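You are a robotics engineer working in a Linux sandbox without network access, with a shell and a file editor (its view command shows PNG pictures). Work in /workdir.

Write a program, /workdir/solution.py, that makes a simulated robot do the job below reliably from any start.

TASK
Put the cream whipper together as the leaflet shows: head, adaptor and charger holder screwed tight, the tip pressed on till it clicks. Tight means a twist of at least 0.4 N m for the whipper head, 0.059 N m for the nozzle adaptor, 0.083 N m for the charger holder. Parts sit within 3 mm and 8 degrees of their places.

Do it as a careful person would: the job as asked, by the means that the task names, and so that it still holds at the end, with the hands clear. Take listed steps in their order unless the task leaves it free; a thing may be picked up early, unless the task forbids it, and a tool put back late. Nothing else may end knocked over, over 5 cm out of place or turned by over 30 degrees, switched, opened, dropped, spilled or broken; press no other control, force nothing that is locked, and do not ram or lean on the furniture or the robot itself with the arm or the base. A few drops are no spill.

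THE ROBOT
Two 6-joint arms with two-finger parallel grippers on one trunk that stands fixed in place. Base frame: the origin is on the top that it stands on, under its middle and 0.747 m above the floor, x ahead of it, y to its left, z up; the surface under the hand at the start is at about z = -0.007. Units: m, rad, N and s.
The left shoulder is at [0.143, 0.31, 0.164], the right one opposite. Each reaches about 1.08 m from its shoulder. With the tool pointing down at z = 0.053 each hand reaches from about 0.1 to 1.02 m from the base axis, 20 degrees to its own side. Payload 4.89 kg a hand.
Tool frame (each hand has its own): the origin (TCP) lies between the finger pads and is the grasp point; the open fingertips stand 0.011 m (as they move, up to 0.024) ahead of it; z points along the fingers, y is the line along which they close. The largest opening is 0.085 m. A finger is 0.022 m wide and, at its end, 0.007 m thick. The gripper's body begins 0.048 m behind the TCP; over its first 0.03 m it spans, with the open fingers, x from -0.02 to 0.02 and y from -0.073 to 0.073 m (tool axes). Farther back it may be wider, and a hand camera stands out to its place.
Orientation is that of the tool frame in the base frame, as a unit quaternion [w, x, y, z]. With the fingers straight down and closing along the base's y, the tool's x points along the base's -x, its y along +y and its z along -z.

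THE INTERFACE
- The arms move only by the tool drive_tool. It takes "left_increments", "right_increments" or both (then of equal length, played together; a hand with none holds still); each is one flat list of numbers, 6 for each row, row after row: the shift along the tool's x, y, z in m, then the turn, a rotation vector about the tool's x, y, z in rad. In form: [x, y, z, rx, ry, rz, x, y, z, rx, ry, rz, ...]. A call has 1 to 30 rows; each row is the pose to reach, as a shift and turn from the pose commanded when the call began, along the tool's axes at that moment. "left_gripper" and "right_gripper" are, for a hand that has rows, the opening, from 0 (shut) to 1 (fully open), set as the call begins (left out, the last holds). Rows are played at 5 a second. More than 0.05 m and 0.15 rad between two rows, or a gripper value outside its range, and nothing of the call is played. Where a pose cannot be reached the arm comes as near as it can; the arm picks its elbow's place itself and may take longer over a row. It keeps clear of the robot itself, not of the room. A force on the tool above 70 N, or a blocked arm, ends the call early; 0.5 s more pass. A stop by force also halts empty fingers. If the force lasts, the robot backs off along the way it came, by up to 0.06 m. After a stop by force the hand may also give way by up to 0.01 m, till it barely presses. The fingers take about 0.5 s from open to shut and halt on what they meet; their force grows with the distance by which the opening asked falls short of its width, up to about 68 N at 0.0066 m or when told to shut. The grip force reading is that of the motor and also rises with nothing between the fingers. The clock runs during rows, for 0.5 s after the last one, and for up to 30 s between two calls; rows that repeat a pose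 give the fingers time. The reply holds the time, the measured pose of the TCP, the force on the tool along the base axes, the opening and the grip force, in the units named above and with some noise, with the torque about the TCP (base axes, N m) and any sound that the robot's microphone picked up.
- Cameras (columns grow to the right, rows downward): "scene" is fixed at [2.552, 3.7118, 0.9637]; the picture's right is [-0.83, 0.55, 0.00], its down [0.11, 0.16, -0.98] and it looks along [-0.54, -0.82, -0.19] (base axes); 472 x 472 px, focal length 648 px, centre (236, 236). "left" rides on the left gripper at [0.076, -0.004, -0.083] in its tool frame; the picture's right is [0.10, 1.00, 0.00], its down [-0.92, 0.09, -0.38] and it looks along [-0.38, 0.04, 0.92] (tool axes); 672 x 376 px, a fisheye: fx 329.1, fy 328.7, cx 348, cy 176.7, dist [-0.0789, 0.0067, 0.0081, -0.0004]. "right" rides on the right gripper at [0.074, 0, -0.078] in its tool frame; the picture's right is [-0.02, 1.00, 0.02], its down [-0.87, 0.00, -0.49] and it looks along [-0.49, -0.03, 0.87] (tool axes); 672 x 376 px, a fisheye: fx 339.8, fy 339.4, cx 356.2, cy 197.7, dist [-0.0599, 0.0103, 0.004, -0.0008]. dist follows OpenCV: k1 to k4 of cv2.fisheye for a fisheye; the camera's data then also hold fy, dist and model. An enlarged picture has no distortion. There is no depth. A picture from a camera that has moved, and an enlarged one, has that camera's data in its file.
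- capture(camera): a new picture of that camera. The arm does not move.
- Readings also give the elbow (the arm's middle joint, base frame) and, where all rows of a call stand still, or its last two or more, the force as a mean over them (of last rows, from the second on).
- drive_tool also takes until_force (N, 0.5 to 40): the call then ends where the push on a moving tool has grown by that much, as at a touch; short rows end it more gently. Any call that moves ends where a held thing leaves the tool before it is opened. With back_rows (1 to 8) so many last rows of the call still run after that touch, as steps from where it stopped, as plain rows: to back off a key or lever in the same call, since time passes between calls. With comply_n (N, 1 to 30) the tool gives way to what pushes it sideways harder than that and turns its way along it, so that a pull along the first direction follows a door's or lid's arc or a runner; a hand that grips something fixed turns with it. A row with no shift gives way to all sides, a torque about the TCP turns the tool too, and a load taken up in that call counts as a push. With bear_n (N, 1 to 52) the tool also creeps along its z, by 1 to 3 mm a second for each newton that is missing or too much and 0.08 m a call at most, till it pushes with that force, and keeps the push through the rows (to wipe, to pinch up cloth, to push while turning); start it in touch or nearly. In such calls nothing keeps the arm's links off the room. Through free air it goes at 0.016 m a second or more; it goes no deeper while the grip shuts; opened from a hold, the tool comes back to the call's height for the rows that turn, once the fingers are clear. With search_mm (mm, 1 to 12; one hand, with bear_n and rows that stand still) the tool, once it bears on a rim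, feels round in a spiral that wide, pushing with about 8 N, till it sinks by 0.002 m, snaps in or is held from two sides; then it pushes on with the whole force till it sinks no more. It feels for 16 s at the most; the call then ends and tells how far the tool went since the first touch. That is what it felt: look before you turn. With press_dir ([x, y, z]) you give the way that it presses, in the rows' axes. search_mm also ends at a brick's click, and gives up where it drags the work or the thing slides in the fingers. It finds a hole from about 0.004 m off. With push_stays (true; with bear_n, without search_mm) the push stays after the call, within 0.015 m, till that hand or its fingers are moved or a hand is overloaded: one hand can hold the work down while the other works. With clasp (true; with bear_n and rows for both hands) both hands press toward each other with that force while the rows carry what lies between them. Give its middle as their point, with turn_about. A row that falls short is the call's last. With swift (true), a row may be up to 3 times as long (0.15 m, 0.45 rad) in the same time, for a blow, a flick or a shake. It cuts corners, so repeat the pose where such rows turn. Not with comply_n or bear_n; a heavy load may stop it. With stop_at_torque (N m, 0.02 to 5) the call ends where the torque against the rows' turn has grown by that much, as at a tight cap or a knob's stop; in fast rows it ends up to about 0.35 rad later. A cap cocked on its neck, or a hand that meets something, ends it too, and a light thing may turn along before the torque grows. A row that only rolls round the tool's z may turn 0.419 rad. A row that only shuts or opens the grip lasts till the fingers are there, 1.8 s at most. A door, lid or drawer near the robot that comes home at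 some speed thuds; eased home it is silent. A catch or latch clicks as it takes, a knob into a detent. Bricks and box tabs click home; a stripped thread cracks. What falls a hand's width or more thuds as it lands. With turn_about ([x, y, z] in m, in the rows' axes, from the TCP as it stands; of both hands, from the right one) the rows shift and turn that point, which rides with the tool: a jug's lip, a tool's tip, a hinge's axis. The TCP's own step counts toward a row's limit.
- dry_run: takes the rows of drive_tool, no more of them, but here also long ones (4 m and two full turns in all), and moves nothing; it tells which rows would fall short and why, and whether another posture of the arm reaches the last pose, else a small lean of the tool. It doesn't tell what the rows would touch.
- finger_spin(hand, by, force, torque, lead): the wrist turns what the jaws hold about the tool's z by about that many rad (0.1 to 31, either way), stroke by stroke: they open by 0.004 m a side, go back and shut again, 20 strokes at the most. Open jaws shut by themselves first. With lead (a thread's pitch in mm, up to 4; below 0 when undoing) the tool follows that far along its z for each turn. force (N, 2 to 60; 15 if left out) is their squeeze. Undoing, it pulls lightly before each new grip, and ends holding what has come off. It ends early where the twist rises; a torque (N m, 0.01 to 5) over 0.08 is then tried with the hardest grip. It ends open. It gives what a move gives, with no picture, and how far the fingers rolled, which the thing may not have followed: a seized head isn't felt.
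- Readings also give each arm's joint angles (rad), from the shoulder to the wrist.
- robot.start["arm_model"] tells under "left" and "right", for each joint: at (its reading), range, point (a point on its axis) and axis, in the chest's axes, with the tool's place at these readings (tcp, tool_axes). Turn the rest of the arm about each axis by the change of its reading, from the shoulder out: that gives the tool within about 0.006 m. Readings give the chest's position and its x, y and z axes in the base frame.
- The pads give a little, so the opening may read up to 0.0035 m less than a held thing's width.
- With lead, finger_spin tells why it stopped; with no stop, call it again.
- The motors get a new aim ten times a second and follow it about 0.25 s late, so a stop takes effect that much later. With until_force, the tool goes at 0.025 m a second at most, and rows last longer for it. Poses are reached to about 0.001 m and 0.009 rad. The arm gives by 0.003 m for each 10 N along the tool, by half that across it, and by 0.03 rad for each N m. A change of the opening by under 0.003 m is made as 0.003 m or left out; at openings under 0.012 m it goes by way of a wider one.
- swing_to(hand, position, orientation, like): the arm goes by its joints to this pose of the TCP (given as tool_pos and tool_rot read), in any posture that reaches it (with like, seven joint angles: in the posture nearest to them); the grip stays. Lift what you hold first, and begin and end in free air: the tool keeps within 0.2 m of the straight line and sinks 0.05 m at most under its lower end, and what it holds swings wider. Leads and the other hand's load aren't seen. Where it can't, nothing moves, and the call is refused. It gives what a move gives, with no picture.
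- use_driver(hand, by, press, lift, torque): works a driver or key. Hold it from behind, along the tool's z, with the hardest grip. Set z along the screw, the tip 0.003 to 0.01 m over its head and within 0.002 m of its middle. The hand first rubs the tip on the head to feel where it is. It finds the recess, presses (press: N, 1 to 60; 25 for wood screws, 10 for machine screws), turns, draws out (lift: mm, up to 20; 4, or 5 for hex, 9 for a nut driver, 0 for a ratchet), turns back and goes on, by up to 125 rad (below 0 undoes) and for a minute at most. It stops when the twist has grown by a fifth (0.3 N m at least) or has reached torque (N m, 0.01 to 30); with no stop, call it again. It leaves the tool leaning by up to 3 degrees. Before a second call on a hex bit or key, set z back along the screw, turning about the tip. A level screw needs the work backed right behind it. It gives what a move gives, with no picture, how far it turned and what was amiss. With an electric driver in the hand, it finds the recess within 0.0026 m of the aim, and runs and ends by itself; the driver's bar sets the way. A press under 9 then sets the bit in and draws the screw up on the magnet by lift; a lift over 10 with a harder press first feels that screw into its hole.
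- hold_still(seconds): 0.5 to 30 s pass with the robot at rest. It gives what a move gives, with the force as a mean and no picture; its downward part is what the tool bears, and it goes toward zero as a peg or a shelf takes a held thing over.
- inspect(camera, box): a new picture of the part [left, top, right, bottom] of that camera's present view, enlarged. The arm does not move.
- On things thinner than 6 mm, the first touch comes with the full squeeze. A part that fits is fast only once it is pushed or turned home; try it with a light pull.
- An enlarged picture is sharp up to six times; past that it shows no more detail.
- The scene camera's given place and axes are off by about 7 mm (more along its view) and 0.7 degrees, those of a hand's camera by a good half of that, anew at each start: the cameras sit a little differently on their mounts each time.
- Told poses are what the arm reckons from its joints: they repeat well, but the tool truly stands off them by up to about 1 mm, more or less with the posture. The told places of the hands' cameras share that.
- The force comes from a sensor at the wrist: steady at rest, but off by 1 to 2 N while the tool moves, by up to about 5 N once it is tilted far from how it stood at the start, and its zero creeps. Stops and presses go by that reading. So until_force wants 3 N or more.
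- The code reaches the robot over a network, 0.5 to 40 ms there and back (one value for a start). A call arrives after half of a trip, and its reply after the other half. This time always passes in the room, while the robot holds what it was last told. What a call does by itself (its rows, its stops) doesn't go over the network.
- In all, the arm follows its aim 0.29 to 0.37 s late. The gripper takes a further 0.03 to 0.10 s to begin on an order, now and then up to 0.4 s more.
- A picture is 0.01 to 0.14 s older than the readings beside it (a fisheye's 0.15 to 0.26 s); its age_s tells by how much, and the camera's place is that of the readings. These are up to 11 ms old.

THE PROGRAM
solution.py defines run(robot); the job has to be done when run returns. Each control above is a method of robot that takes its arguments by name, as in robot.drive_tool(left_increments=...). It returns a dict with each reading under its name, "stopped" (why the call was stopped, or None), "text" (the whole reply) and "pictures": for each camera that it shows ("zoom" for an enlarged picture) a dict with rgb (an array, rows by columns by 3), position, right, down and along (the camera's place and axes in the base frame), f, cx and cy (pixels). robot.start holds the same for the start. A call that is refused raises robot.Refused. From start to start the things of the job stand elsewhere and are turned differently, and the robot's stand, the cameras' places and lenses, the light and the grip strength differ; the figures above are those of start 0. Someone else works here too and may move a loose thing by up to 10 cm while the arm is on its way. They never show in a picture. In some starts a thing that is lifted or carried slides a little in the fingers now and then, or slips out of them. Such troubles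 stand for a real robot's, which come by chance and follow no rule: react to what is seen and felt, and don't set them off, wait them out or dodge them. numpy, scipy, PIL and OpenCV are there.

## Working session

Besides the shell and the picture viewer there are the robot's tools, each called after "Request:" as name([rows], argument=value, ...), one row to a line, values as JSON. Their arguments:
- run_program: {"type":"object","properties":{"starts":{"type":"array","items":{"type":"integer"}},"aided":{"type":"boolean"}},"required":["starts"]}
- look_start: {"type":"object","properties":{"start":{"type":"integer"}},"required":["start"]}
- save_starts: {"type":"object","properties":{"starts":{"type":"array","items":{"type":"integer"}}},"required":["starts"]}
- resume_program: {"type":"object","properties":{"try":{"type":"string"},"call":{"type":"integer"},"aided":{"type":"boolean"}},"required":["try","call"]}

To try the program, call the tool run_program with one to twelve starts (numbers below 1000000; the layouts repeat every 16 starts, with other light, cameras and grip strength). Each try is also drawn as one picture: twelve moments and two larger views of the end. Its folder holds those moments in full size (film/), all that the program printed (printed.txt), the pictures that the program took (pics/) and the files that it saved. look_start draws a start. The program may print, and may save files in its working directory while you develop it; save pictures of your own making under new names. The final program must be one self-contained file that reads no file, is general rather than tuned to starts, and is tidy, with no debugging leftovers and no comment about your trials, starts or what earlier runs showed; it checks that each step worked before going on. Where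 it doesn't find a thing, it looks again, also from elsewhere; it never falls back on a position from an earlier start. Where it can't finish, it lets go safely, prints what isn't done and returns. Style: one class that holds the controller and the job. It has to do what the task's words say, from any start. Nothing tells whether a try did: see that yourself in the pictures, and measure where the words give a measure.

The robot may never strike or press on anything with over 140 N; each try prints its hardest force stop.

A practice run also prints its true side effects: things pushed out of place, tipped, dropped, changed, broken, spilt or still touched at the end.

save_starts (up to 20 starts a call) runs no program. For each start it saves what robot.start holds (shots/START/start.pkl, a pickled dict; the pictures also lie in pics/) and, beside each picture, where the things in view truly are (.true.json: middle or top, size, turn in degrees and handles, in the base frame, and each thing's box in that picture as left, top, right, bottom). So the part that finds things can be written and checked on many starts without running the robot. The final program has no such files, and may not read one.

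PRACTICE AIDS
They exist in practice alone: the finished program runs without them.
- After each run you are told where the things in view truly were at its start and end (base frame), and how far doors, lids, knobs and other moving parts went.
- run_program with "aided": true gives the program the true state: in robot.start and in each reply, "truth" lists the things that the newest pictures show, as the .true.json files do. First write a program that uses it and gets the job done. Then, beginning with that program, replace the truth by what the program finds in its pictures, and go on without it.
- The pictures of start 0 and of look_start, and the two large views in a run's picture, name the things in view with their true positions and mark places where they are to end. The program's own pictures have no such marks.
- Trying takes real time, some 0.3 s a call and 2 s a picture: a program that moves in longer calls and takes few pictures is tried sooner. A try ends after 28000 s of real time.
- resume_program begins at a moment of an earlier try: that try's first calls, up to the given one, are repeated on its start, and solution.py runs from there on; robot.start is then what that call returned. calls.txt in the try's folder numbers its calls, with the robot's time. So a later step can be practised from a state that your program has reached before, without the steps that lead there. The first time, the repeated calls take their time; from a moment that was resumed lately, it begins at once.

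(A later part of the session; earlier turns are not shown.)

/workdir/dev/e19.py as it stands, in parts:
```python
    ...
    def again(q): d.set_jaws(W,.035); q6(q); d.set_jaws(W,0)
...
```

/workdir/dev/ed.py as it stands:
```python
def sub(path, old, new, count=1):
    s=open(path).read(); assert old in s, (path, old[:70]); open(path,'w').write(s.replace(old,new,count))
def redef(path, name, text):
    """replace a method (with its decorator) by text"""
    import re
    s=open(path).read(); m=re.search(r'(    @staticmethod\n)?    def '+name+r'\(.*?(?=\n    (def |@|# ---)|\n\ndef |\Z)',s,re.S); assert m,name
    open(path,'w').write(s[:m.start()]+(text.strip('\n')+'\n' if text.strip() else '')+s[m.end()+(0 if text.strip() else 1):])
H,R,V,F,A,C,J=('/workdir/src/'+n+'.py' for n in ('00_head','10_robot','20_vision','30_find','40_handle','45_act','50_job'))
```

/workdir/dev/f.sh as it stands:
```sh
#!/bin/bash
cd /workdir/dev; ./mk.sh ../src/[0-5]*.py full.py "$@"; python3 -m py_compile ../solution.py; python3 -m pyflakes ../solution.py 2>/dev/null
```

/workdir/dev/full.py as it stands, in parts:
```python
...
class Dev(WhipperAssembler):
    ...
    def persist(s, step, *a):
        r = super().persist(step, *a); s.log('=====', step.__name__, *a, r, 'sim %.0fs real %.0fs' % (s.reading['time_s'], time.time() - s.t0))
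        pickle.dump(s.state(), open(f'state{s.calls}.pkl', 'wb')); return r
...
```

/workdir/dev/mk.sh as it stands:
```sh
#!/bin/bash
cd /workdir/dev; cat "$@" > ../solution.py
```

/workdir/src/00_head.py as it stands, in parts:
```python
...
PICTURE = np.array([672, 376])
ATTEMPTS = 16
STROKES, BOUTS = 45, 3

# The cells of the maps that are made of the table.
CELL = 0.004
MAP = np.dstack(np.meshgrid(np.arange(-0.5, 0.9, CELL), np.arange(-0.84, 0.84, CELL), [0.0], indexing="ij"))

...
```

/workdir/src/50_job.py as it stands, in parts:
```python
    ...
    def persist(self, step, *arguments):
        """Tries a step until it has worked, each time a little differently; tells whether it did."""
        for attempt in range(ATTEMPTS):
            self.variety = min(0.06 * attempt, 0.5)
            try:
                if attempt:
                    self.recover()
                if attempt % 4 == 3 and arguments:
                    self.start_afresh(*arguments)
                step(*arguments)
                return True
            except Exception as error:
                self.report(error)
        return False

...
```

```bash
cd /workdir/runs; grep -h "=====" 088_start183/log.txt; for d in 088*; do grep -h "clear_away" $d/log.txt | awk '{printf "%s ", $NF}'; done; echo; grep -h "=====\|WORKED" 106_start246/log.txt | cut -c1-330; tail -1 106_start246/calls.txt | cut -c1-100; for d in 106*; do grep -h "clear_away" $d/log.txt | awk '{printf "%s ", $NF}'; done; echo
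```

```text
#111 ===== survey True sim 191s real 266s
#187 ===== add gasket True sim 332s real 459s
#300 ===== add head True sim 548s real 880s
#334 ===== add piston True sim 597s real 989s
#396 ===== add adaptor True sim 756s real 1378s
#428 ===== add charger True sim 804s real 1494s
#1520 ===== add holder True sim 2291s real 5184s
#1554 ===== add tip True sim 2345s real 5319s
#1561 ===== clear_away True sim 2364s real 5345s
2399s 2132s 2313s 2517s 2039s 2186s 2420s 5345s 2220s 2282s 2342s 2399s 
#111 ===== survey True sim 185s real 263s
#195 ===== add gasket True sim 353s real 549s
#305 ===== add head True sim 553s real 1135s
#342 ===== add piston True sim 606s real 1292s
#409 ===== add adaptor True sim 759s real 1900s
#488 ===== add charger True sim 883s real 2404s
#628 WORKED 46 grip 26.7 [0.03, 0.4, 0.35, 0.31, 0.19, 0.24, 0.26, 0.29, 0.12, 0.26, 0.27, 0.26, 0.23, 0.23] [0.2, 0.25, 0.22, 0.39, 0.23, 0.26, 0.27, 0.21, 0.39, 0.31, 0.25, 0.23, 0.16, 0.33]
#741 WORKED 46 grip 26.7 [0.04, 0.24, 0.37, 0.26, 0.2, 0.3, 0.31, 0.32, 0.21, 0.31, 0.26, 0.3, 0.25, 0.22] [0.24, 0.24, 0.36, 0.32, 0.31, 0.28, 0.2, 0.37, 0.31, 0.25, 0.22, 0.45, 0.25, 0.29]
#851 WORKED 46 grip 27.5 [0.03, 0.19, 0.4, 0.28, 0.16, 0.25, 0.27, 0.27, 0.2, 0.29, 0.33, 0.3, 0.24, 0.2] [0.22, 0.39, 0.28, 0.3, 0.27, 0.2, 0.33, 0.27, 0.25, 0.24, 0.18, 0.36, 0.27, 0.21]
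#989 WORKED 46 grip 26.4 [0.02, 0.14, 0.45, 0.29, 0.23, 0.12, 0.35, 0.34, 0.23, 0.23, 0.15, 0.32, 0.24, 0.18] [0.18, 0.33, 0.33, 0.3, 0.21, 0.33, 0.27, 0.26, 0.27, 0.27, 0.19, 0.42, 0.26, 0.25]
#1094 WORKED 46 grip 26.6 [0.03, 0.19, 0.39, 0.3, 0.24, 0.14, 0.35, 0.28, 0.26, 0.17, 0.34, 0.12, 0.13, 0.28] [0.2, 0.29, 0.24, 0.21, 0.1, 0.28, 0.25, 0.15, 0.34, 0.27, 0.2, 0.14, 0.31, 0.31]
#1191 WORKED 38 grip 26.6 [0.0, 0.19, 0.32, 0.28, 0.2, 0.13, 0.37, 0.28, 0.19, 0.27, 0.29, 0.27, 0.28, 0.19] [0.34, 0.28, 0.19, 0.19, 0.24, 0.18, 0.36, 0.24, 0.2, 0.22, 0.12, 0.33, 0.28, 0.24]
1191 1864.0 s drive_tool
3936s 4847s 3727s 2753s 3022s 3613s 3343s 4063s 3161s 
```

```bash
cd /workdir/runs; for d in 08[89]* 09* 10*; do grep -h "=====" $d/log.txt 2>/dev/null | sed 's/===== //; s/add //' | awk -v d=$d '{t=$5+0; if (NR>1 || $2=="survey") print t-p, d, $2, $3; p=t}'; done | sort -rn | head -24; nproc
```

```text
3870 098_start229 head False
3393 093_start226 piston False
1589 102_start234 head True
1487 088_start183 holder True
1473 098_start230 head True
1404 102_start228 head True
1358 089_start188 gasket False
988 102_start227 head False
880 102_start188 head True
877 098_start232 head True
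866 098_start233 head True
846 089_start192 piston True
845 102_start234 gasket True
814 102_start228 gasket True
796 102_start226 head True
782 102_start233 head True
733 102_start225 head True
731 089_start204 holder True
723 098_start227 head True
611 098_start224 gasket False
597 102_start224 gasket False
568 098_start233 gasket True
566 089_start206 gasket True
536 098_start230 gasket True
2
```

```bash
cd /workdir/dev; cat > e109.py <<'E'
exec(open('ed.py').read())
sub(H,"ATTEMPTS = 16\nSTROKES, BOUTS = 45, 3\n","STROKES, BOUTS = 45, 3\n\n# How often a step is tried, and after how many seconds it is not begun again.\nATTEMPTS, PATIENCE = 16, 1500\n")
sub(J,"""        for attempt in range(ATTEMPTS):
            self.variety""","""        begun = self.reading["time_s"]
        for attempt in range(ATTEMPTS):
            if self.reading["time_s"] > begun + PATIENCE:
                break
            self.variety""")
E
python3 e109.py; cat > g107.py <<'E'
def run(robot):
    s = Dev(robot); s.LIMIT = 1500
    try:
        if s.persist(s.survey): print(s.persist(s.add, 'gasket'))
    except SystemExit: pass
E
./f.sh g107.py
```

```text
(no output)
```

Request:
run_program(starts=[235,241,246,230])

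```text
start 235: the program ran to its end; ended at 473 s after 268 calls; force stops 0; side effects: whipper bottle is still touched; picture: runs/107_start235/film.png
truly, at the start (base frame, m): whipper bottle middle [0.381, -0.519, 0.063], turned 163.0 degrees; head gasket middle [0.138, -0.193, 0.004], turned 2.0 degrees; valve piston middle [0.244, -0.372, 0.01], turned 175.0 degrees; gas charger middle [0.259, -0.31, 0.031], turned 62.0 degrees; whipper head middle [0.33, -0.274, 0.02], turned -19.0 degrees; nozzle adaptor middle [0.597, -0.329, 0.009], turned 172.0 degrees; charger holder middle [0.28, -0.144, 0.012], turned 22.0 degrees; piping tip middle [0.52, -0.273, 0.007], turned -26.0 degrees; leaflet middle [0.532, -0.011, 0.125], turned -52.0 degrees; grey drying board middle [0.512, -0.402, 0.007], turned -24.0 degrees
truly, at the end (base frame, m): whipper bottle middle [0.205, 0.035, 0.063], turned -124.0 degrees; head gasket middle [0.206, 0.035, 0.126], turned -70.0 degrees; valve piston middle [0.244, -0.372, 0.01], turned 175.0 degrees; gas charger middle [0.259, -0.31, 0.031], turned 62.0 degrees; whipper head middle [0.33, -0.274, 0.02], turned -19.0 degrees; charger holder middle [0.28, -0.144, 0.012], turned 22.0 degrees; piping tip middle [0.52, -0.273, 0.007], turned -26.0 degrees; leaflet middle [0.532, -0.011, 0.125], turned -52.0 degrees
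True

start 241: the program ran to its end; ended at 413 s after 240 calls; force stops 0; side effects: whipper bottle is still touched; picture: runs/107_start241/film.png
truly, at the start (base frame, m): whipper bottle middle [0.195, 0.161, 0.063], turned 116.0 degrees; head gasket middle [0.234, 0.067, 0.002], turned -128.0 degrees; valve piston middle [0.311, 0.137, 0.009], turned -35.0 degrees; gas charger middle [0.202, 0.001, 0.03], turned 1.0 degrees; whipper head middle [0.356, 0.236, 0.019], turned 43.0 degrees; nozzle adaptor middle [0.471, 0.062, 0.008], turned 171.0 degrees; charger holder middle [0.459, 0.142, 0.011], turned -126.0 degrees; piping tip middle [0.246, -0.069, 0.006], turned 174.0 degrees; leaflet middle [0.646, 0.035, 0.126], turned -94.0 degrees; grey drying board middle [0.357, -0.152, 0.005], turned -72.0 degrees
truly, at the end (base frame, m): whipper bottle middle [0.382, 0.001, 0.063], turned 101.0 degrees; head gasket middle [0.382, 0.001, 0.127], turned -117.0 degrees; valve piston middle [0.311, 0.137, 0.009], turned -35.0 degrees; gas charger middle [0.202, 0.001, 0.03], turned 1.0 degrees; whipper head middle [0.356, 0.236, 0.019], turned 43.0 degrees; nozzle adaptor middle [0.471, 0.062, 0.008], turned 171.0 degrees; charger holder middle [0.459, 0.142, 0.011], turned -126.0 degrees; piping tip middle [0.246, -0.069, 0.006], turned 174.0 degrees; grey drying board middle [0.357, -0.152, 0.005], turned -72.0 degrees; leaflet middle [0.646, 0.035, 0.126], turned -94.0 degrees
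True

start 246: the program ran to its end; ended at 363 s after 206 calls; force stops 0; side effects: whipper bottle is still touched; picture: runs/107_start246/film.png
truly, at the start (base frame, m): whipper bottle middle [0.199, -0.382, 0.06], turned 19.0 degrees; head gasket middle [0.369, -0.323, 0.0], turned 32.0 degrees; valve piston middle [0.216, -0.235, 0.007], turned -161.0 degrees; gas charger middle [0.309, -0.434, 0.028], turned 39.0 degrees; whipper head middle [0.267, -0.066, 0.016], turned -20.0 degrees; nozzle adaptor middle [0.342, -0.248, 0.006], turned -34.0 degrees; charger holder middle [0.404, -0.231, 0.009], turned 143.0 degrees; piping tip middle [0.239, -0.322, 0.004], turned 95.0 degrees; leaflet middle [0.637, -0.155, 0.119], turned -65.0 degrees; grey drying board middle [0.521, -0.436, 0.003], turned -88.0 degrees
truly, at the end (base frame, m): whipper bottle middle [0.209, 0.037, 0.06], turned 59.0 degrees; head gasket middle [0.209, 0.038, 0.123], turned 135.0 degrees; valve piston middle [0.216, -0.235, 0.007], turned -161.0 degrees; gas charger middle [0.309, -0.434, 0.028], turned 39.0 degrees; whipper head middle [0.267, -0.066, 0.016], turned -20.0 degrees; nozzle adaptor middle [0.342, -0.248, 0.006], turned -34.0 degrees; charger holder middle [0.404, -0.231, 0.009], turned 143.0 degrees; piping tip middle [0.239, -0.322, 0.004], turned 95.0 degrees
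True

start 230: the program ran to its end; ended at 1295 s after 697 calls; force stops 3, the hardest at 125 N; side effects: whipper bottle is still touched; picture: runs/107_start230/film.png
truly, at the start (base frame, m): whipper bottle middle [0.199, -0.382, 0.06], turned 19.0 degrees; head gasket middle [0.369, -0.323, 0.0], turned 32.0 degrees; valve piston middle [0.216, -0.235, 0.007], turned -161.0 degrees; gas charger middle [0.309, -0.434, 0.028], turned 39.0 degrees; whipper head middle [0.267, -0.066, 0.016], turned -20.0 degrees; nozzle adaptor middle [0.342, -0.248, 0.006], turned -34.0 degrees; charger holder middle [0.404, -0.231, 0.009], turned 143.0 degrees; piping tip middle [0.239, -0.322, 0.004], turned 95.0 degrees; leaflet middle [0.637, -0.155, 0.119], turned -65.0 degrees
truly, at the end (base frame, m): whipper bottle middle [0.346, 0.035, 0.06], turned 148.0 degrees; head gasket middle [0.346, 0.035, 0.123], turned 96.0 degrees; valve piston middle [0.216, -0.235, 0.007], turned -161.0 degrees; gas charger middle [0.309, -0.434, 0.028], turned 39.0 degrees; whipper head middle [0.267, -0.066, 0.016], turned -20.0 degrees; nozzle adaptor middle [0.342, -0.248, 0.006], turned -34.0 degrees; charger holder middle [0.404, -0.231, 0.009], turned 143.0 degrees; piping tip middle [0.239, -0.322, 0.004], turned 95.0 degrees; leaflet middle [0.637, -0.155, 0.119], turned -65.0 degrees
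TIME OUT
```

```bash
cd /workdir/runs; for n in 235 241 246; do echo == $n; sed -n '/TAKE .* gasket/,$p' 107_start$n/log.txt | cut -c1-230; done
```

```text
== 235
#134 TAKE left gasket lean -0 to axis 0
#141 sight left gasket [0.36] (0.4 0.1 0.0) 
#144    . L {'until_force': 6} [] (139.3 -193.1 25.5) F [0.1, -0.4, -0.2] M [0.04, 0.0, 0.0] w 0.0592
#145    . L {'left_gripper': 0.0} [] (139.3 -193.1 25.3) F [0.1, -0.1, 0.2] M [0.0, -0.01, -0.02] w 0.0
#146 !! SETBACK RuntimeError('the gasket is not between the fingers') grasp<take<relocate<bring<add<persist
#155 examine gasket (139.0 -193.1 -0.8) x0 [0.0, 0.0, 0.0, 0.0, 0.0, 0.0]  scale 1.063
#179 examine gasket (146.8 -291.0 -0.8) x25 [0.3, 0.15, 0.14, 0.13, 0.15, 0.58]  scale 1.063
#179 RELOCATE gasket
#179 TAKE right gasket lean 60 to axis 60
#185 sight right gasket [0.43] (-0.2 -0.1 0.0) 
#189    . R {'until_force': 6} [] (147.7 -277.4 22.3) F [-0.4, -0.2, 1.7] M [0.16, -0.05, 0.06] w 0.0592
#190    . R {'right_gripper': 0.0} [] (147.8 -277.0 22.5) F [-0.7, -0.4, 2.3] M [0.19, -0.09, 0.11] w 0.0208
#193 grip gasket [0.58, 0.58] (1.2 0.0 0.0) 0.8deg 
#196 grip gasket [0.58, 0.58] (-0.0 0.0 0.0) 0.2deg 
#197    . R {} ['stopped in row 2 (right hand): the held thing left the tool'] (112.1 -135.5 29.2) F [1.3, 2.6, -0.4] M [-0.29, 0.15, 0.25] w 0.0048
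#198    . R {'until_force': 4} ['stopped in row 2 (right hand): the held thing left the tool'] (112.1 -136.2 28.8) F [1.1, 1.7, 1.3] M [-0.32, 0.17, 0.28] w 0.0
#207 examine gasket (100.2 -140.7 -0.8) x36 [0.12, 0.06, 0.13, 0.1, 0.09, 0.79]  scale 1.063
#215 sight left bottle [0.56] (2.7 -1.7 0.0) 
#218    . L {'left_gripper': 0.0} [] (195.2 41.7 71.2) F [-2.3, 1.1, 0.6] M [-0.04, -0.01, -0.08] w 0.0592
#225 measure bottle [0.5] (-1.9 1.9 0.0) 
#225 TAKE right gasket lean 0 to axis 0
#229 sight right gasket [0.37] (0.5 -0.8 0.0) 
#232    . R {'until_force': 6} [] (81.9 -113.8 25.7) F [-0.3, -0.4, 0.5] M [0.04, -0.04, 0.0] w 0.0592
#233    . R {'right_gripper': 0.0} [] (81.7 -114.0 25.8) F [0.1, -0.9, 0.4] M [0.09, 0.03, -0.01] w 0.0211
#236 grip gasket [0.56, 0.56] (0.2 -0.0 -0.0) 0.5deg 
#239 grip gasket [0.59, 0.59] (-0.6 -0.0 -0.0) 1.9deg 
#242    . R {'until_force': 4} ['stopped in row 6 (right hand): the force on the tool changed by as much as was asked'] (205.8 33.2 152.2) F [0.1, 0.1, 0.7] M [0.07, -0.03, -0.01] w 0.0211
#242 foot gasket (0.1 -0.2 -1.1)
#242 foot gasket (0.1 -0.2 -1.1)
#248    . R {'until_force': 4} ['stopped in row 6 (right hand): the force on the tool changed by as much as was asked'] (206.1 34.4 158.7) F [0.2, -0.4, 0.6] M [0.06, 0.02, 0.01] w 0.0323
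#249    . R {'bear_n': 32} [] (206.5 35.6 153.3) F [-1.2, -5.7, 32.0] M [-0.15, 0.29, 0.02] w 0.0323
#250    . R {'bear_n': 50} [] (206.8 35.7 153.2) F [-2.9, -7.9, 49.7] M [-0.23, 0.43, 0.18] w 0.0333
#251    . R {} ['stopped in row 2 (right hand): the held thing left the tool'] (205.7 34.2 173.2) F [0.2, -0.5, -0.3] M [0.05, 0.02, 0.0] w 0.032
#257    . R {'until_force': 4} ['stopped in row 6 (right hand): the force on the tool changed by as much as was asked'] (205.9 34.7 153.8) F [0.4, -0.2, 0.9] M [0.03, 0.06, 0.01] w 0.032
#258    . R {'bear_n': 32} [] (205.7 35.3 153.6) F [-4.2, -7.1, 31.3] M [-0.24, 0.15, 0.01] w 0.0326
#259    . R {'bear_n': 50} [] (205.6 35.6 153.3) F [-5.9, -10.1, 51.2] M [-0.46, 0.22, 0.08] w 0.0336
#260    . R {} ['stopped in row 3 (right hand): the held thing left the tool'] (205.7 34.6 174.1) F [0.0, -0.8, -0.2] M [0.09, 0.02, -0.01] w 0.032
#268 RING [(0.62, 0.2), (0.62, 0.2)]
#268 HOME gasket (-1.3) 
#268 ===== add gasket True sim 473s real 617s
== 241
#196 TAKE left gasket lean 0 to axis 0
#200 sight left gasket [0.73] (-0.5 -0.4 0.0) 
#203    . L {'until_force': 6} [] (233.7 65.8 23.7) F [-0.6, -0.6, -0.4] M [0.1, -0.07, 0.0] w 0.0592
#204    . L {'left_gripper': 0.0} [] (233.8 66.0 25.1) F [-1.1, 1.3, 6.3] M [-0.02, -0.01, 0.0] w 0.0228
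#207 grip gasket [0.66, 0.66] (0.5 0.1 -0.0) 0.2deg 
#210 grip gasket [0.66, 0.66] (0.0 0.0 -0.0) 0.2deg 
#212    . L {'until_force': 4} ['stopped in row 5 (left hand): the force on the tool changed by as much as was asked'] (380.7 1.7 154.8) F [-0.2, 0.0, 0.7] M [0.06, -0.11, -0.02] w 0.0228
#212 foot gasket (0.1 -0.0 0.5)
#212 foot gasket (0.1 -0.0 0.5)
#219    . L {'until_force': 4} ['stopped in row 7 (left hand): the force on the tool changed by as much as was asked'] (380.7 2.6 159.6) F [-0.1, -0.7, 0.5] M [0.11, 0.01, 0.0] w 0.0324
#220    . L {'bear_n': 32} [] (381.7 1.9 154.5) F [-2.7, 2.5, 33.3] M [0.12, 0.21, 0.03] w 0.0332
#221    . L {'bear_n': 50} [] (382.6 1.7 154.3) F [-4.3, 6.1, 49.0] M [0.23, 0.42, 0.01] w 0.034
#222    . L {} ['stopped in row 3 (left hand): the held thing left the tool'] (380.1 2.3 173.7) F [0.3, -0.2, 0.1] M [0.04, 0.06, -0.01] w 0.0324
#229    . L {'until_force': 4} ['stopped in row 6 (left hand): the force on the tool changed by as much as was asked'] (381.0 1.8 155.0) F [-0.1, -0.3, 0.3] M [0.05, -0.01, 0.02] w 0.0324
#230    . L {'bear_n': 32} [] (380.9 1.2 154.6) F [-6.0, 1.3, 33.5] M [0.31, 0.2, 0.29] w 0.0332
#231    . L {'bear_n': 50} [] (380.9 0.5 154.3) F [-8.4, 3.2, 50.6] M [0.52, 0.31, 0.4] w 0.034
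#232    . L {} ['stopped in row 3 (left hand): the held thing left the tool'] (380.6 2.3 172.9) F [-0.1, 0.2, -0.7] M [0.0, 0.01, -0.01] w 0.0324
#240 RING [(0.65, 0.1), (0.65, 0.1)]
#240 HOME gasket (0.4) 
#240 ===== add gasket True sim 413s real 571s
== 246
#157 TAKE right gasket lean 0 to axis 0
#163 sight right gasket [0.74] (0.3 -0.1 0.0) 
#166    . R {'until_force': 6} [] (369.9 -322.0 22.0) F [0.2, -0.4, 0.5] M [0.04, 0.01, 0.02] w 0.0585
#167    . R {'right_gripper': 0.0} [] (369.9 -322.0 22.3) F [-0.1, -0.7, 0.2] M [0.1, -0.04, 0.01] w 0.0208
#170 grip gasket [0.54, 0.55] (-0.1 0.0 0.0) 0.5deg 
#173 grip gasket [0.55, 0.58] (0.1 0.0 0.0) 0.4deg 
#180    . R {'until_force': 4} ['stopped in row 5 (right hand): the force on the tool changed by as much as was asked'] (208.8 36.7 150.0) F [0.1, -1.2, 0.1] M [0.2, 0.03, 0.01] w 0.0208
#180 foot gasket (0.1 0.0 0.6)
#180 foot gasket (0.1 0.0 0.6)
#186    . R {'until_force': 4} ['stopped in row 7 (right hand): the force on the tool changed by as much as was asked'] (209.0 36.1 156.7) F [0.6, -0.2, 0.6] M [0.01, 0.08, 0.03] w 0.0315
#187    . R {'bear_n': 32} [] (209.8 37.3 150.8) F [-2.0, -5.3, 31.4] M [0.05, 0.19, 0.08] w 0.0335
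#188    . R {'bear_n': 50} [] (210.0 37.3 150.7) F [-3.0, -8.1, 49.2] M [-0.05, 0.34, -0.03] w 0.034
#189    . R {} ['stopped in row 3 (right hand): the held thing left the tool'] (208.9 36.1 170.7) F [0.2, -1.0, -0.5] M [0.15, 0.04, -0.01] w 0.0315
#195    . R {'until_force': 4} ['stopped in row 6 (right hand): the force on the tool changed by as much as was asked'] (208.9 37.2 151.4) F [-0.6, -0.5, 0.8] M [0.04, -0.06, -0.01] w 0.0315
#196    . R {'bear_n': 32} [] (208.6 37.8 150.7) F [-5.8, -3.5, 33.2] M [-0.34, 0.12, 0.04] w 0.0335
#197    . R {'bear_n': 50} [] (208.7 38.2 150.7) F [-8.3, -5.2, 50.6] M [-0.55, 0.13, 0.02] w 0.0345
#198    . R {} ['stopped in row 3 (right hand): the held thing left the tool'] (208.6 36.3 171.0) F [-0.3, -0.5, -0.3] M [0.06, -0.05, 0.0] w 0.0312
#206 RING [(0.7, 0.2), (0.7, 0.2)]
#206 HOME gasket (0.4) 
#206 ===== add gasket True sim 362s real 501s
```

```bash
cd /workdir/runs; sed -n '/===== survey/,$p' 107_start230/log.txt | sed "s/stopped in row . (.* hand): the force on the tool changed by as much as was asked/TOUCH/" | cut -c1-250 | head -130
```

```text
#113 ===== survey True sim 191s real 231s
#113 SITE True left ('(205.0 35.0 -5.4)', '(198.4 -381.8 -5.3)', array([ 1.24,  0.39,  2.65,  1.47, -2.18, -0.  ])) 11s
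#113 RELOCATE bottle
#113 TAKE right bottle lean 45 to axis 45
#119 sight right bottle [0.5] (-0.4 0.0 0.0) 
#122    . R {'until_force': 6} [] (205.4 -379.6 89.2) F [-0.8, 1.0, 0.2] M [-0.07, -0.09, 0.12] w 0.0721
#123    . R {'right_gripper': 0.0} [] (205.6 -379.5 89.3) F [-0.8, 0.6, 0.3] M [-0.02, -0.11, 0.07] w 0.0595
#124    . R {} ['stopped in row 4 (right hand): the held thing left the tool'] (205.3 -379.4 159.4) F [-0.9, 0.3, -0.2] M [-0.01, -0.08, 0.04] w 0.0129
#126 grip bottle [] (0.0 0.0 0.0) 0.0deg 
#126 !! SETBACK RuntimeError('the bottle has left the fingers') measure_grip<take<relocate<arrange<add<persist
#154 examine bottle (194.4 -384.1 -5.4) x32 [0.45, 0.08, 0.13, 0.1, 0.1, 0.69]  
#154 SITE True left ('(205.0 35.0 -5.4)', '(195.0 -383.9 -5.3)', array([ 1.24,  0.39,  2.65,  1.47, -2.18, -0.  ])) 8s
#154 RELOCATE bottle
#154 TAKE left bottle lean 45 to axis 45
#159 sight left bottle [0.75] (-0.2 0.3 0.0) 
#162    . L {'until_force': 6} [] (202.2 -383.8 89.0) F [-0.3, -0.3, -0.3] M [0.02, 0.02, -0.01] w 0.0724
#163    . L {'left_gripper': 0.0} [] (202.5 -383.8 89.3) F [0.2, -0.1, -0.2] M [0.03, 0.04, -0.03] w 0.0584
#164    . L {} ['stopped in row 4 (left hand): the held thing left the tool'] (201.9 -383.7 159.3) F [-0.6, -0.6, -1.2] M [0.03, 0.08, -0.05] w 0.0
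#166 grip bottle [] (0.0 0.0 0.0) 0.0deg 
#166 !! SETBACK RuntimeError('the bottle has left the fingers') measure_grip<take<relocate<arrange<add<persist
#195 examine bottle (878.9 -682.0 -5.4) x0 [0.02, 0.02, 0.03, 0.03, 0.03, 0.03]  
#202 examine bottle (684.5 -833.5 -5.4) x0 [0.02, 0.02, 0.02, 0.02, 0.01, 0.02]  
#211 examine bottle (583.7 161.5 -5.4) x0 [0.03, 0.03, 0.17, 0.13, 0.06, 0.17]  
#221 examine bottle (117.8 152.0 -5.4) x0 [0.02, 0.03, 0.03, 0.04, 0.03, 0.04]  
#245 examine bottle (183.5 -367.9 -5.4) x24 [0.43, 0.08, 0.12, 0.1, 0.09, 0.55]  
#245 SITE True left ('(345.0 0.0 -5.4)', '(184.3 -382.1 -5.2)', array([ 0.79,  0.42,  2.53,  1.38, -1.73, -0.  ])) 6s
#245 RELOCATE bottle
#245 TAKE right bottle lean 60 to axis 60
#249 sight right bottle [0.56] (-0.4 0.4 0.0) 
#253    . R {'until_force': 6} [] (191.6 -376.1 95.2) F [-1.5, 0.1, -0.6] M [-0.03, -0.03, 0.13] w 0.0721
#254    . R {'right_gripper': 0.0} [] (191.8 -376.0 95.2) F [-0.9, 0.7, -0.2] M [-0.04, -0.03, 0.15] w 0.0595
#255    . R {} ['stopped in row 4 (right hand): the held thing left the tool'] (191.5 -376.4 165.9) F [-1.2, 0.6, -0.9] M [-0.08, 0.03, 0.12] w 0.0
#257 grip bottle [] (0.0 0.0 0.0) 0.0deg 
#257 !! SETBACK RuntimeError('the bottle has left the fingers') measure_grip<take<relocate<arrange<add<persist
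#286 examine bottle (584.0 156.4 -5.4) x0 [0.04, 0.04, 0.16, 0.16, 0.06, 0.23]  
#294 examine bottle (874.7 -683.5 -5.4) x0 [0.02, 0.01, 0.01, 0.03, 0.03, 0.03]  
#304 examine bottle (81.6 -11.1 -5.4) x0 [0.06, 0.1, 0.11, 0.09, 0.07, 0.11]  
#312 examine bottle (114.6 151.9 -5.4) x0 [0.03, 0.03, 0.03, 0.05, 0.04, 0.04]  
#340 examine bottle (146.8 -287.2 -5.4) x0 [0.06, 0.06, 0.06, 0.03, 0.09, 0.1]  
#352 examine bottle (461.3 294.0 -5.4) x0 [0.03, 0.04, 0.13, 0.12, 0.09, 0.2]  
#359 examine bottle (137.4 290.7 -5.4) x0 [0.05, 0.05, 0.18, 0.18, 0.08, 0.21]  
#368 examine bottle (366.3 -764.9 -5.4) x0 [0.02, 0.01, 0.02, 0.08, 0.08, 0.08]  
#396 examine bottle (261.6 -336.9 -5.4) x0 [0.05, 0.06, 0.06, 0.08, 0.06, 0.17]  
#404 examine bottle (-57.7 -172.4 -5.4) x0 [0.03, 0.03, 0.02, 0.02, 0.03, 0.03]  
#415 examine bottle (201.6 437.8 -5.4) x0 [0.06, 0.06, 0.16, 0.16, 0.06, 0.18]  
#422 examine bottle (-131.2 166.7 -5.4) x0 [0.02, 0.01, 0.01, 0.02, 0.02, 0.03]  
#427 !! SETBACK RuntimeError('the bottle is nowhere to be seen') locate<start_afresh<persist
#455 examine bottle (582.3 130.7 -5.4) x0 [0.04, 0.04, 0.11, 0.1, 0.08, 0.17]  
#463 examine bottle (272.3 -433.3 -5.4) x18 [0.07, 0.04, 0.46, 0.17, 0.13, 0.5]  
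#463 SITE True left ('(205.0 35.0 -5.4)', '(196.2 -389.6 24.6)', array([ 1.24,  0.39,  2.65,  1.47, -2.18, -0.  ])) 10s
#463 RELOCATE bottle
#463 TAKE right bottle lean -33 to axis 60
#467 sight right bottle [0.54] (-0.2 0.1 0.0) 
#470    . R {'until_force': 6} [] (244.4 -477.4 32.6) F [-0.7, -1.0, 0.1] M [0.1, -0.05, -0.06] w 0.0721
#471    . R {'right_gripper': 0.0} [] (244.4 -477.6 32.6) F [-0.4, -1.5, 0.8] M [0.11, -0.02, -0.03] w 0.0595
#472    . R {} ['the right upper arm leant on something, up to 7 N'] (244.8 -478.4 102.0) F [-0.9, -1.8, -7.0] M [-0.37, -0.23, -0.07] w 0.0577
#474 grip bottle [0.14, 0.25] (0.0 0.0 0.0) 0.0deg 
#474 !! SETBACK RuntimeError("the bottle can't be made out in the fingers") measure_grip<take<relocate<arrange<add<persist
#476    . R {} ['the right upper arm leant on something, up to 29 N'] (247.1 -483.0 149.8) F [7.3, -18.5, -17.2] M [-0.49, -0.35, -0.12] w 0.0577
#477    . R {} ['the right upper arm leant on something, up to 31 N'] (246.6 -481.1 202.7) F [1.9, -6.6, -4.3] M [-0.18, -0.21, -0.09] w 0.0577
#478    . R {} ['the right upper arm leant on something, up to 15 N'] (245.3 -475.8 72.9) F [6.1, 3.1, 40.2] M [0.6, -0.47, -0.11] w 0.0577
#478 !! SETBACK RuntimeError('the right arm did not get through') follow<travel<go<put_down<put_aside<recover<persist
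#480    . R {} ['the right upper arm leant on something, up to 50 N', 'hardest press of base, trunk or arm so far: 45 N'] (246.0 -480.7 107.7) F [9.7, -28.9, -25.6] M [0.43, -0.1, 0.24] w 0.0577
#481    . R {} ['the right upper arm leant on something, up to 60 N', 'hardest press of base, trunk or arm so far: 57 N'] (245.8 -479.5 161.9) F [9.3, -20.7, -10.7] M [-0.03, -0.12, 0.06] w 0.0577
#482    . R {} ['the right upper arm leant on something, up to 35 N', 'hardest press of base, trunk or arm so far: 57 N', 'stopped in row 3 (right hand): the force on the tool passed its limit at 74 N (the readings are from after the stop)'] (242.2 -
#482 !! SETBACK RuntimeError('the right arm did not get through') follow<travel<go<put_down<put_aside<recover<persist
#484    . R {} ['the right upper arm leant on something, up to 46 N', 'hardest press of base, trunk or arm so far: 57 N'] (246.3 -481.0 117.6) F [13.2, -27.1, -22.2] M [0.36, 0.06, 0.02] w 0.0577
#485    . R {} ['the right upper arm leant on something, up to 42 N', 'hardest press of base, trunk or arm so far: 57 N'] (244.9 -478.9 170.3) F [6.5, -16.1, -8.6] M [-0.16, -0.21, -0.05] w 0.0577
#486    . R {} ['the right upper arm leant on something, up to 28 N', 'hardest press of base, trunk or arm so far: 57 N'] (242.5 -474.2 70.5) F [3.6, -7.1, 22.6] M [0.91, 0.32, 0.03] w 0.0577
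#486 !! SETBACK RuntimeError('the right arm did not get through') follow<travel<go<put_down<put_aside<recover<persist
#488    . R {} ['the right upper arm leant on something, up to 67 N', 'hardest press of base, trunk or arm so far: 67 N'] (244.2 -481.5 106.3) F [12.7, -47.4, -40.9] M [0.87, -0.35, 0.52] w 0.0577
#489    . R {} ['the right upper arm leant on something, up to 67 N', 'hardest press of base, trunk or arm so far: 67 N', 'stopped in row 2 (right hand): the force on the tool passed its limit at 82 N (the readings are from after the stop)'] (244.9 -
#490    . R {} ['the right upper arm leant on something, up to 38 N', 'hardest press of base, trunk or arm so far: 67 N'] (245.1 -483.8 152.6) F [2.8, -10.1, -5.2] M [0.16, -0.08, -0.06] w 0.0577
#491    . R {} ['the right upper arm leant on something, up to 9 N', 'hardest press of base, trunk or arm so far: 67 N'] (308.0 -161.0 73.1) F [-7.0, 0.5, 35.8] M [-0.19, 0.36, 0.0] w 0.0577
#491 !! SETBACK RuntimeError('the right arm did not get through') follow<travel<go<put_down<put_aside<recover<persist
#493    . R {} ['hardest press of base, trunk or arm so far: 67 N'] (388.1 -33.6 71.2) F [-10.3, -1.2, 51.9] M [-0.45, 0.54, -0.02] w 0.0577
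#493 !! SETBACK RuntimeError('the right arm did not get through') follow<travel<go<put_down<put_aside<recover<persist
#495    . R {} ['hardest press of base, trunk or arm so far: 67 N', 'stopped in row 6 (right hand): the force on the tool passed its limit at 125 N (the readings are from after the stop)'] (388.3 -1.9 70.3) F [0.3, 0.0, -1.5] M [-0.04, 0.02, 0.0] w 0
#495 !! SETBACK RuntimeError('the right arm did not get through') follow<travel<go<put_down<put_aside<recover<persist
#497    . R {} ['hardest press of base, trunk or arm so far: 67 N'] (388.2 0.6 70.3) F [-4.3, -2.9, 23.2] M [-0.42, 0.15, 0.0] w 0.0577
#499 grip bottle [0.11, 0.12] (0.0 0.0 0.0) 0.0deg 
#500    . R {'until_force': 4} ['hardest press of base, trunk or arm so far: 67 N', 'TOUCH'] (388.1 0.5 70.3) F [-0.7, -0.6, 2.9] M [-0.2, 0.07, 0.02] w 0.0577
#501    . R {} ['hardest press of base, trunk or arm so far: 67 N'] (388.3 1.0 70.4) F [0.1, 1.0, 2.8] M [-0.06, 0.02, 0.0] w 0.0721
#502    . R {} ['hardest press of base, trunk or arm so far: 67 N'] (388.8 -1.1 140.5) F [-0.2, 0.3, -0.2] M [-0.03, 0.01, 0.01] w 0.0721
#503    . R {} ['hardest press of base, trunk or arm so far: 67 N'] (369.7 -373.5 626.5) F [-0.2, 0.3, 0.2] M [-0.04, -0.01, -0.04] w 0.0721
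#504    . L {} ['hardest press of base, trunk or arm so far: 67 N'] (290.1 208.3 625.7) F [-0.1, 0.6, 0.1] M [-0.08, -0.03, 0.0] w 0.0847
#505    . L {} ['hardest press of base, trunk or arm so far: 67 N'] (374.7 55.3 539.3) F [-0.4, 0.7, -0.1] M [-0.1, -0.08, -0.01] w 0.0847
#506    . L {} ['hardest press of base, trunk or arm so far: 67 N'] (380.8 -35.9 320.6) F [0.1, 0.0, -0.1] M [0.0, -0.01, -0.01] w 0.0847
#509    . L {} ['hardest press of base, trunk or arm so far: 67 N'] (380.0 -34.6 320.2) F [0.2, 0.5, -0.1] M [-0.07, 0.0, -0.01] w 0.0847
#512    . L {} ['hardest press of base, trunk or arm so far: 67 N'] (380.0 -34.9 319.7) F [0.1, 0.7, 0.1] M [-0.09, -0.01, -0.02] w 0.0847
#515    . L {} ['hardest press of base, trunk or arm so far: 67 N'] (379.6 -35.0 320.1) F [0.0, 0.6, 0.1] M [-0.07, 0.0, -0.01] w 0.0847
#518    . L {} ['hardest press of base, trunk or arm so far: 67 N'] (379.8 -35.5 320.0) F [0.0, 0.5, -0.2] M [-0.08, -0.02, 0.0] w 0.0847
#521    . L {} ['hardest press of base, trunk or arm so far: 67 N'] (334.6 154.6 597.6) F [0.8, 0.0, -0.2] M [0.01, 0.11, -0.01] w 0.0847
#522    . L {} ['hardest press of base, trunk or arm so far: 67 N'] (289.6 208.9 624.9) F [-0.3, 0.7, -0.3] M [-0.07, -0.07, 0.0] w 0.0847
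#523    . R {} ['hardest press of base, trunk or arm so far: 67 N'] (373.4 -41.5 214.8) F [-0.2, -0.7, 0.4] M [0.08, -0.01, -0.01] w 0.0721
#524    . R {} ['hardest press of base, trunk or arm so far: 67 N'] (373.4 -41.6 214.8) F [-0.3, -0.9, 0.3] M [0.11, -0.02, -0.02] w 0.0851
#526    . R {} ['hardest press of base, trunk or arm so far: 67 N'] (371.8 -40.9 213.7) F [0.0, -0.2, 0.1] M [0.0, 0.02, -0.01] w 0.0851
#527    . R {} ['hardest press of base, trunk or arm so far: 67 N'] (371.5 -41.0 214.4) F [-0.3, -0.5, -0.2] M [0.08, -0.01, -0.01] w 0.0851
#528    . R {} ['hardest press of base, trunk or arm so far: 67 N'] (371.6 -41.0 214.4) F [-0.1, -0.8, 0.0] M [0.09, 0.01, -0.01] w 0.0851
#529 examine bottle (371.6 14.0 -5.4) x20 [0.43, 0.09, 0.1, 0.1, 0.1, 0.48]  
#530    . R {} ['hardest press of base, trunk or arm so far: 67 N'] (35.2 -106.6 624.6) F [0.0, 0.1, -0.2] M [-0.02, 0.02, -0.03] w 0.0851
#531    . L {} ['hardest press of base, trunk or arm so far: 67 N'] (290.0 208.3 624.8) F [0.2, 0.4, -0.4] M [-0.06, 0.0, -0.01] w 0.0847
#532    . R {} ['hardest press of base, trunk or arm so far: 67 N'] (291.3 -208.2 624.9) F [-0.5, -0.4, -0.2] M [0.03, -0.04, -0.01] w 0.0851
#533    . L {} ['hardest press of base, trunk or arm so far: 67 N'] (290.1 208.4 624.8) F [-0.1, 0.2, -0.2] M [-0.03, -0.05, 0.0] w 0.0847
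#534    . L {} ['hardest press of base, trunk or arm so far: 67 N'] (199.4 -37.8 380.9) F [0.3, 0.3, 0.2] M [-0.04, 0.02, -0.01] w 0.0847
#537    . L {} ['hardest press of base, trunk or arm so far: 67 N'] (201.4 -38.1 379.1) F [0.3, 0.2, -0.2] M [-0.02, 0.02, -0.01] w 0.0847
#540    . L {} ['hardest press of base, trunk or arm so far: 67 N'] (199.3 -37.5 380.6) F [0.6, 0.3, 0.2] M [-0.03, 0.07, 0.0] w 0.0847
#543    . L {} ['hardest press of base, trunk or arm so far: 67 N'] (200.1 -37.4 380.1) F [-0.2, 0.0, 0.0] M [0.02, -0.05, -0.01] w 0.0847
#546    . L {} ['hardest press of base, trunk or arm so far: 67 N'] (201.3 -38.3 379.8) F [0.6, 0.2, -0.3] M [-0.04, 0.09, 0.0] w 0.0847
#549    . R {} ['hardest press of base, trunk or arm so far: 67 N'] (343.4 -286.5 625.1) F [-0.1, 0.2, 0.2] M [-0.04, 0.0, -0.01] w 0.0851
#550    . L {} ['hardest press of base, trunk or arm so far: 67 N'] (368.9 -322.9 158.9) F [-0.1, 0.3, -0.4] M [-0.03, -0.06, 0.0] w 0.0847
#551    . L {} ['hardest press of base, trunk or arm so far: 67 N'] (369.1 -322.6 159.0) F [-0.3, 0.5, -0.5] M [-0.06, -0.08, 0.0] w 0.0847
#553    . L {} ['hardest press of base, trunk or arm so far: 67 N'] (405.6 -326.8 157.9) F [-0.8, 0.2, -0.5] M [-0.01, -0.11, -0.02] w 0.0847
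#554    . L {} ['hardest press of base, trunk or arm so far: 67 N'] (424.3 -322.6 159.5) F [0.0, -0.1, -0.5] M [0.02, 0.03, -0.04] w 0.0847
#555    . L {} ['hardest press of base, trunk or arm so far: 67 N'] (424.1 -323.5 159.6) F [-0.1, 0.0, -0.3] M [0.01, -0.02, -0.03] w 0.0847
#556 examine gasket (369.7 -323.0 -5.4) x21 [0.47, 0.22, 0.19, 0.2, 0.2, 0.5]  scale 1.053
#556 SITE True left ('(205.0 35.0 -5.4)', '(370.2 15.3 -5.4)', array([ 1.24,  0.39,  2.65,  1.47, -2.18, -0.  ])) 8s
#556 SITE True left ('(345.0 35.0 -5.4)', '(370.2 15.3 -5.4)', array([ 0.9 ,  0.43,  2.52,  1.37, -2.05, -0.  ])) 7s
#556 RELOCATE bottle
#556 TAKE right bottle lean 30 to axis 30
#557    . L {} ['hardest press of base, trunk or arm so far: 67 N'] (329.6 102.0 628.5) F [-0.6, 0.0, 0.3] M [0.01, -0.1, -0.02] w 0.0847
#558    . L {} ['hardest press of base, trunk or arm so far: 67 N'] (291.5 208.6 625.0) F [0.0, 0.0, 0.0] M [0.01, -0.01, 0.01] w 0.0847
#559    . R {} ['hardest press of base, trunk or arm so far: 67 N'] (342.6 -285.8 625.2) F [-0.5, -0.2, -0.2] M [0.03, -0.06, -0.01] w 0.0851
#560    . R {} ['hardest press of base, trunk or arm so far: 67 N'] (412.6 -1.6 202.5) F [0.0, -0.6, -0.4] M [0.09, 0.03, 0.03] w 0.0851
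#561    . R {} ['hardest press of base, trunk or arm so far: 67 N'] (368.2 10.0 163.1) F [0.1, -1.2, 0.0] M [0.15, 0.04, 0.04] w 0.0851
#563 sight right bottle [0.5] (0.7 -0.8 0.0) 
#564    . R {} ['hardest press of base, trunk or arm so far: 67 N'] (368.6 9.9 162.0) F [-0.2, -0.9, 0.2] M [0.09, 0.02, 0.02] w 0.0721
#565    . R {} ['hardest press of base, trunk or arm so far: 67 N'] (368.8 9.7 151.1) F [-0.1, -1.2, 0.1] M [0.13, 0.04, 0.04] w 0.0721
#566    . R {'until_force': 6} ['hardest press of base, trunk or arm so far: 67 N'] (368.8 9.9 92.0) F [-0.4, -1.2, 0.2] M [0.13, -0.01, 0.02] w 0.0721
#567    . R {'right_gripper': 0.0} ['hardest press of base, trunk or arm so far: 67 N'] (368.6 9.6 92.2) F [-0.5, -0.9, 0.1] M [0.1, 0.0, 0.01] w 0.0595
```

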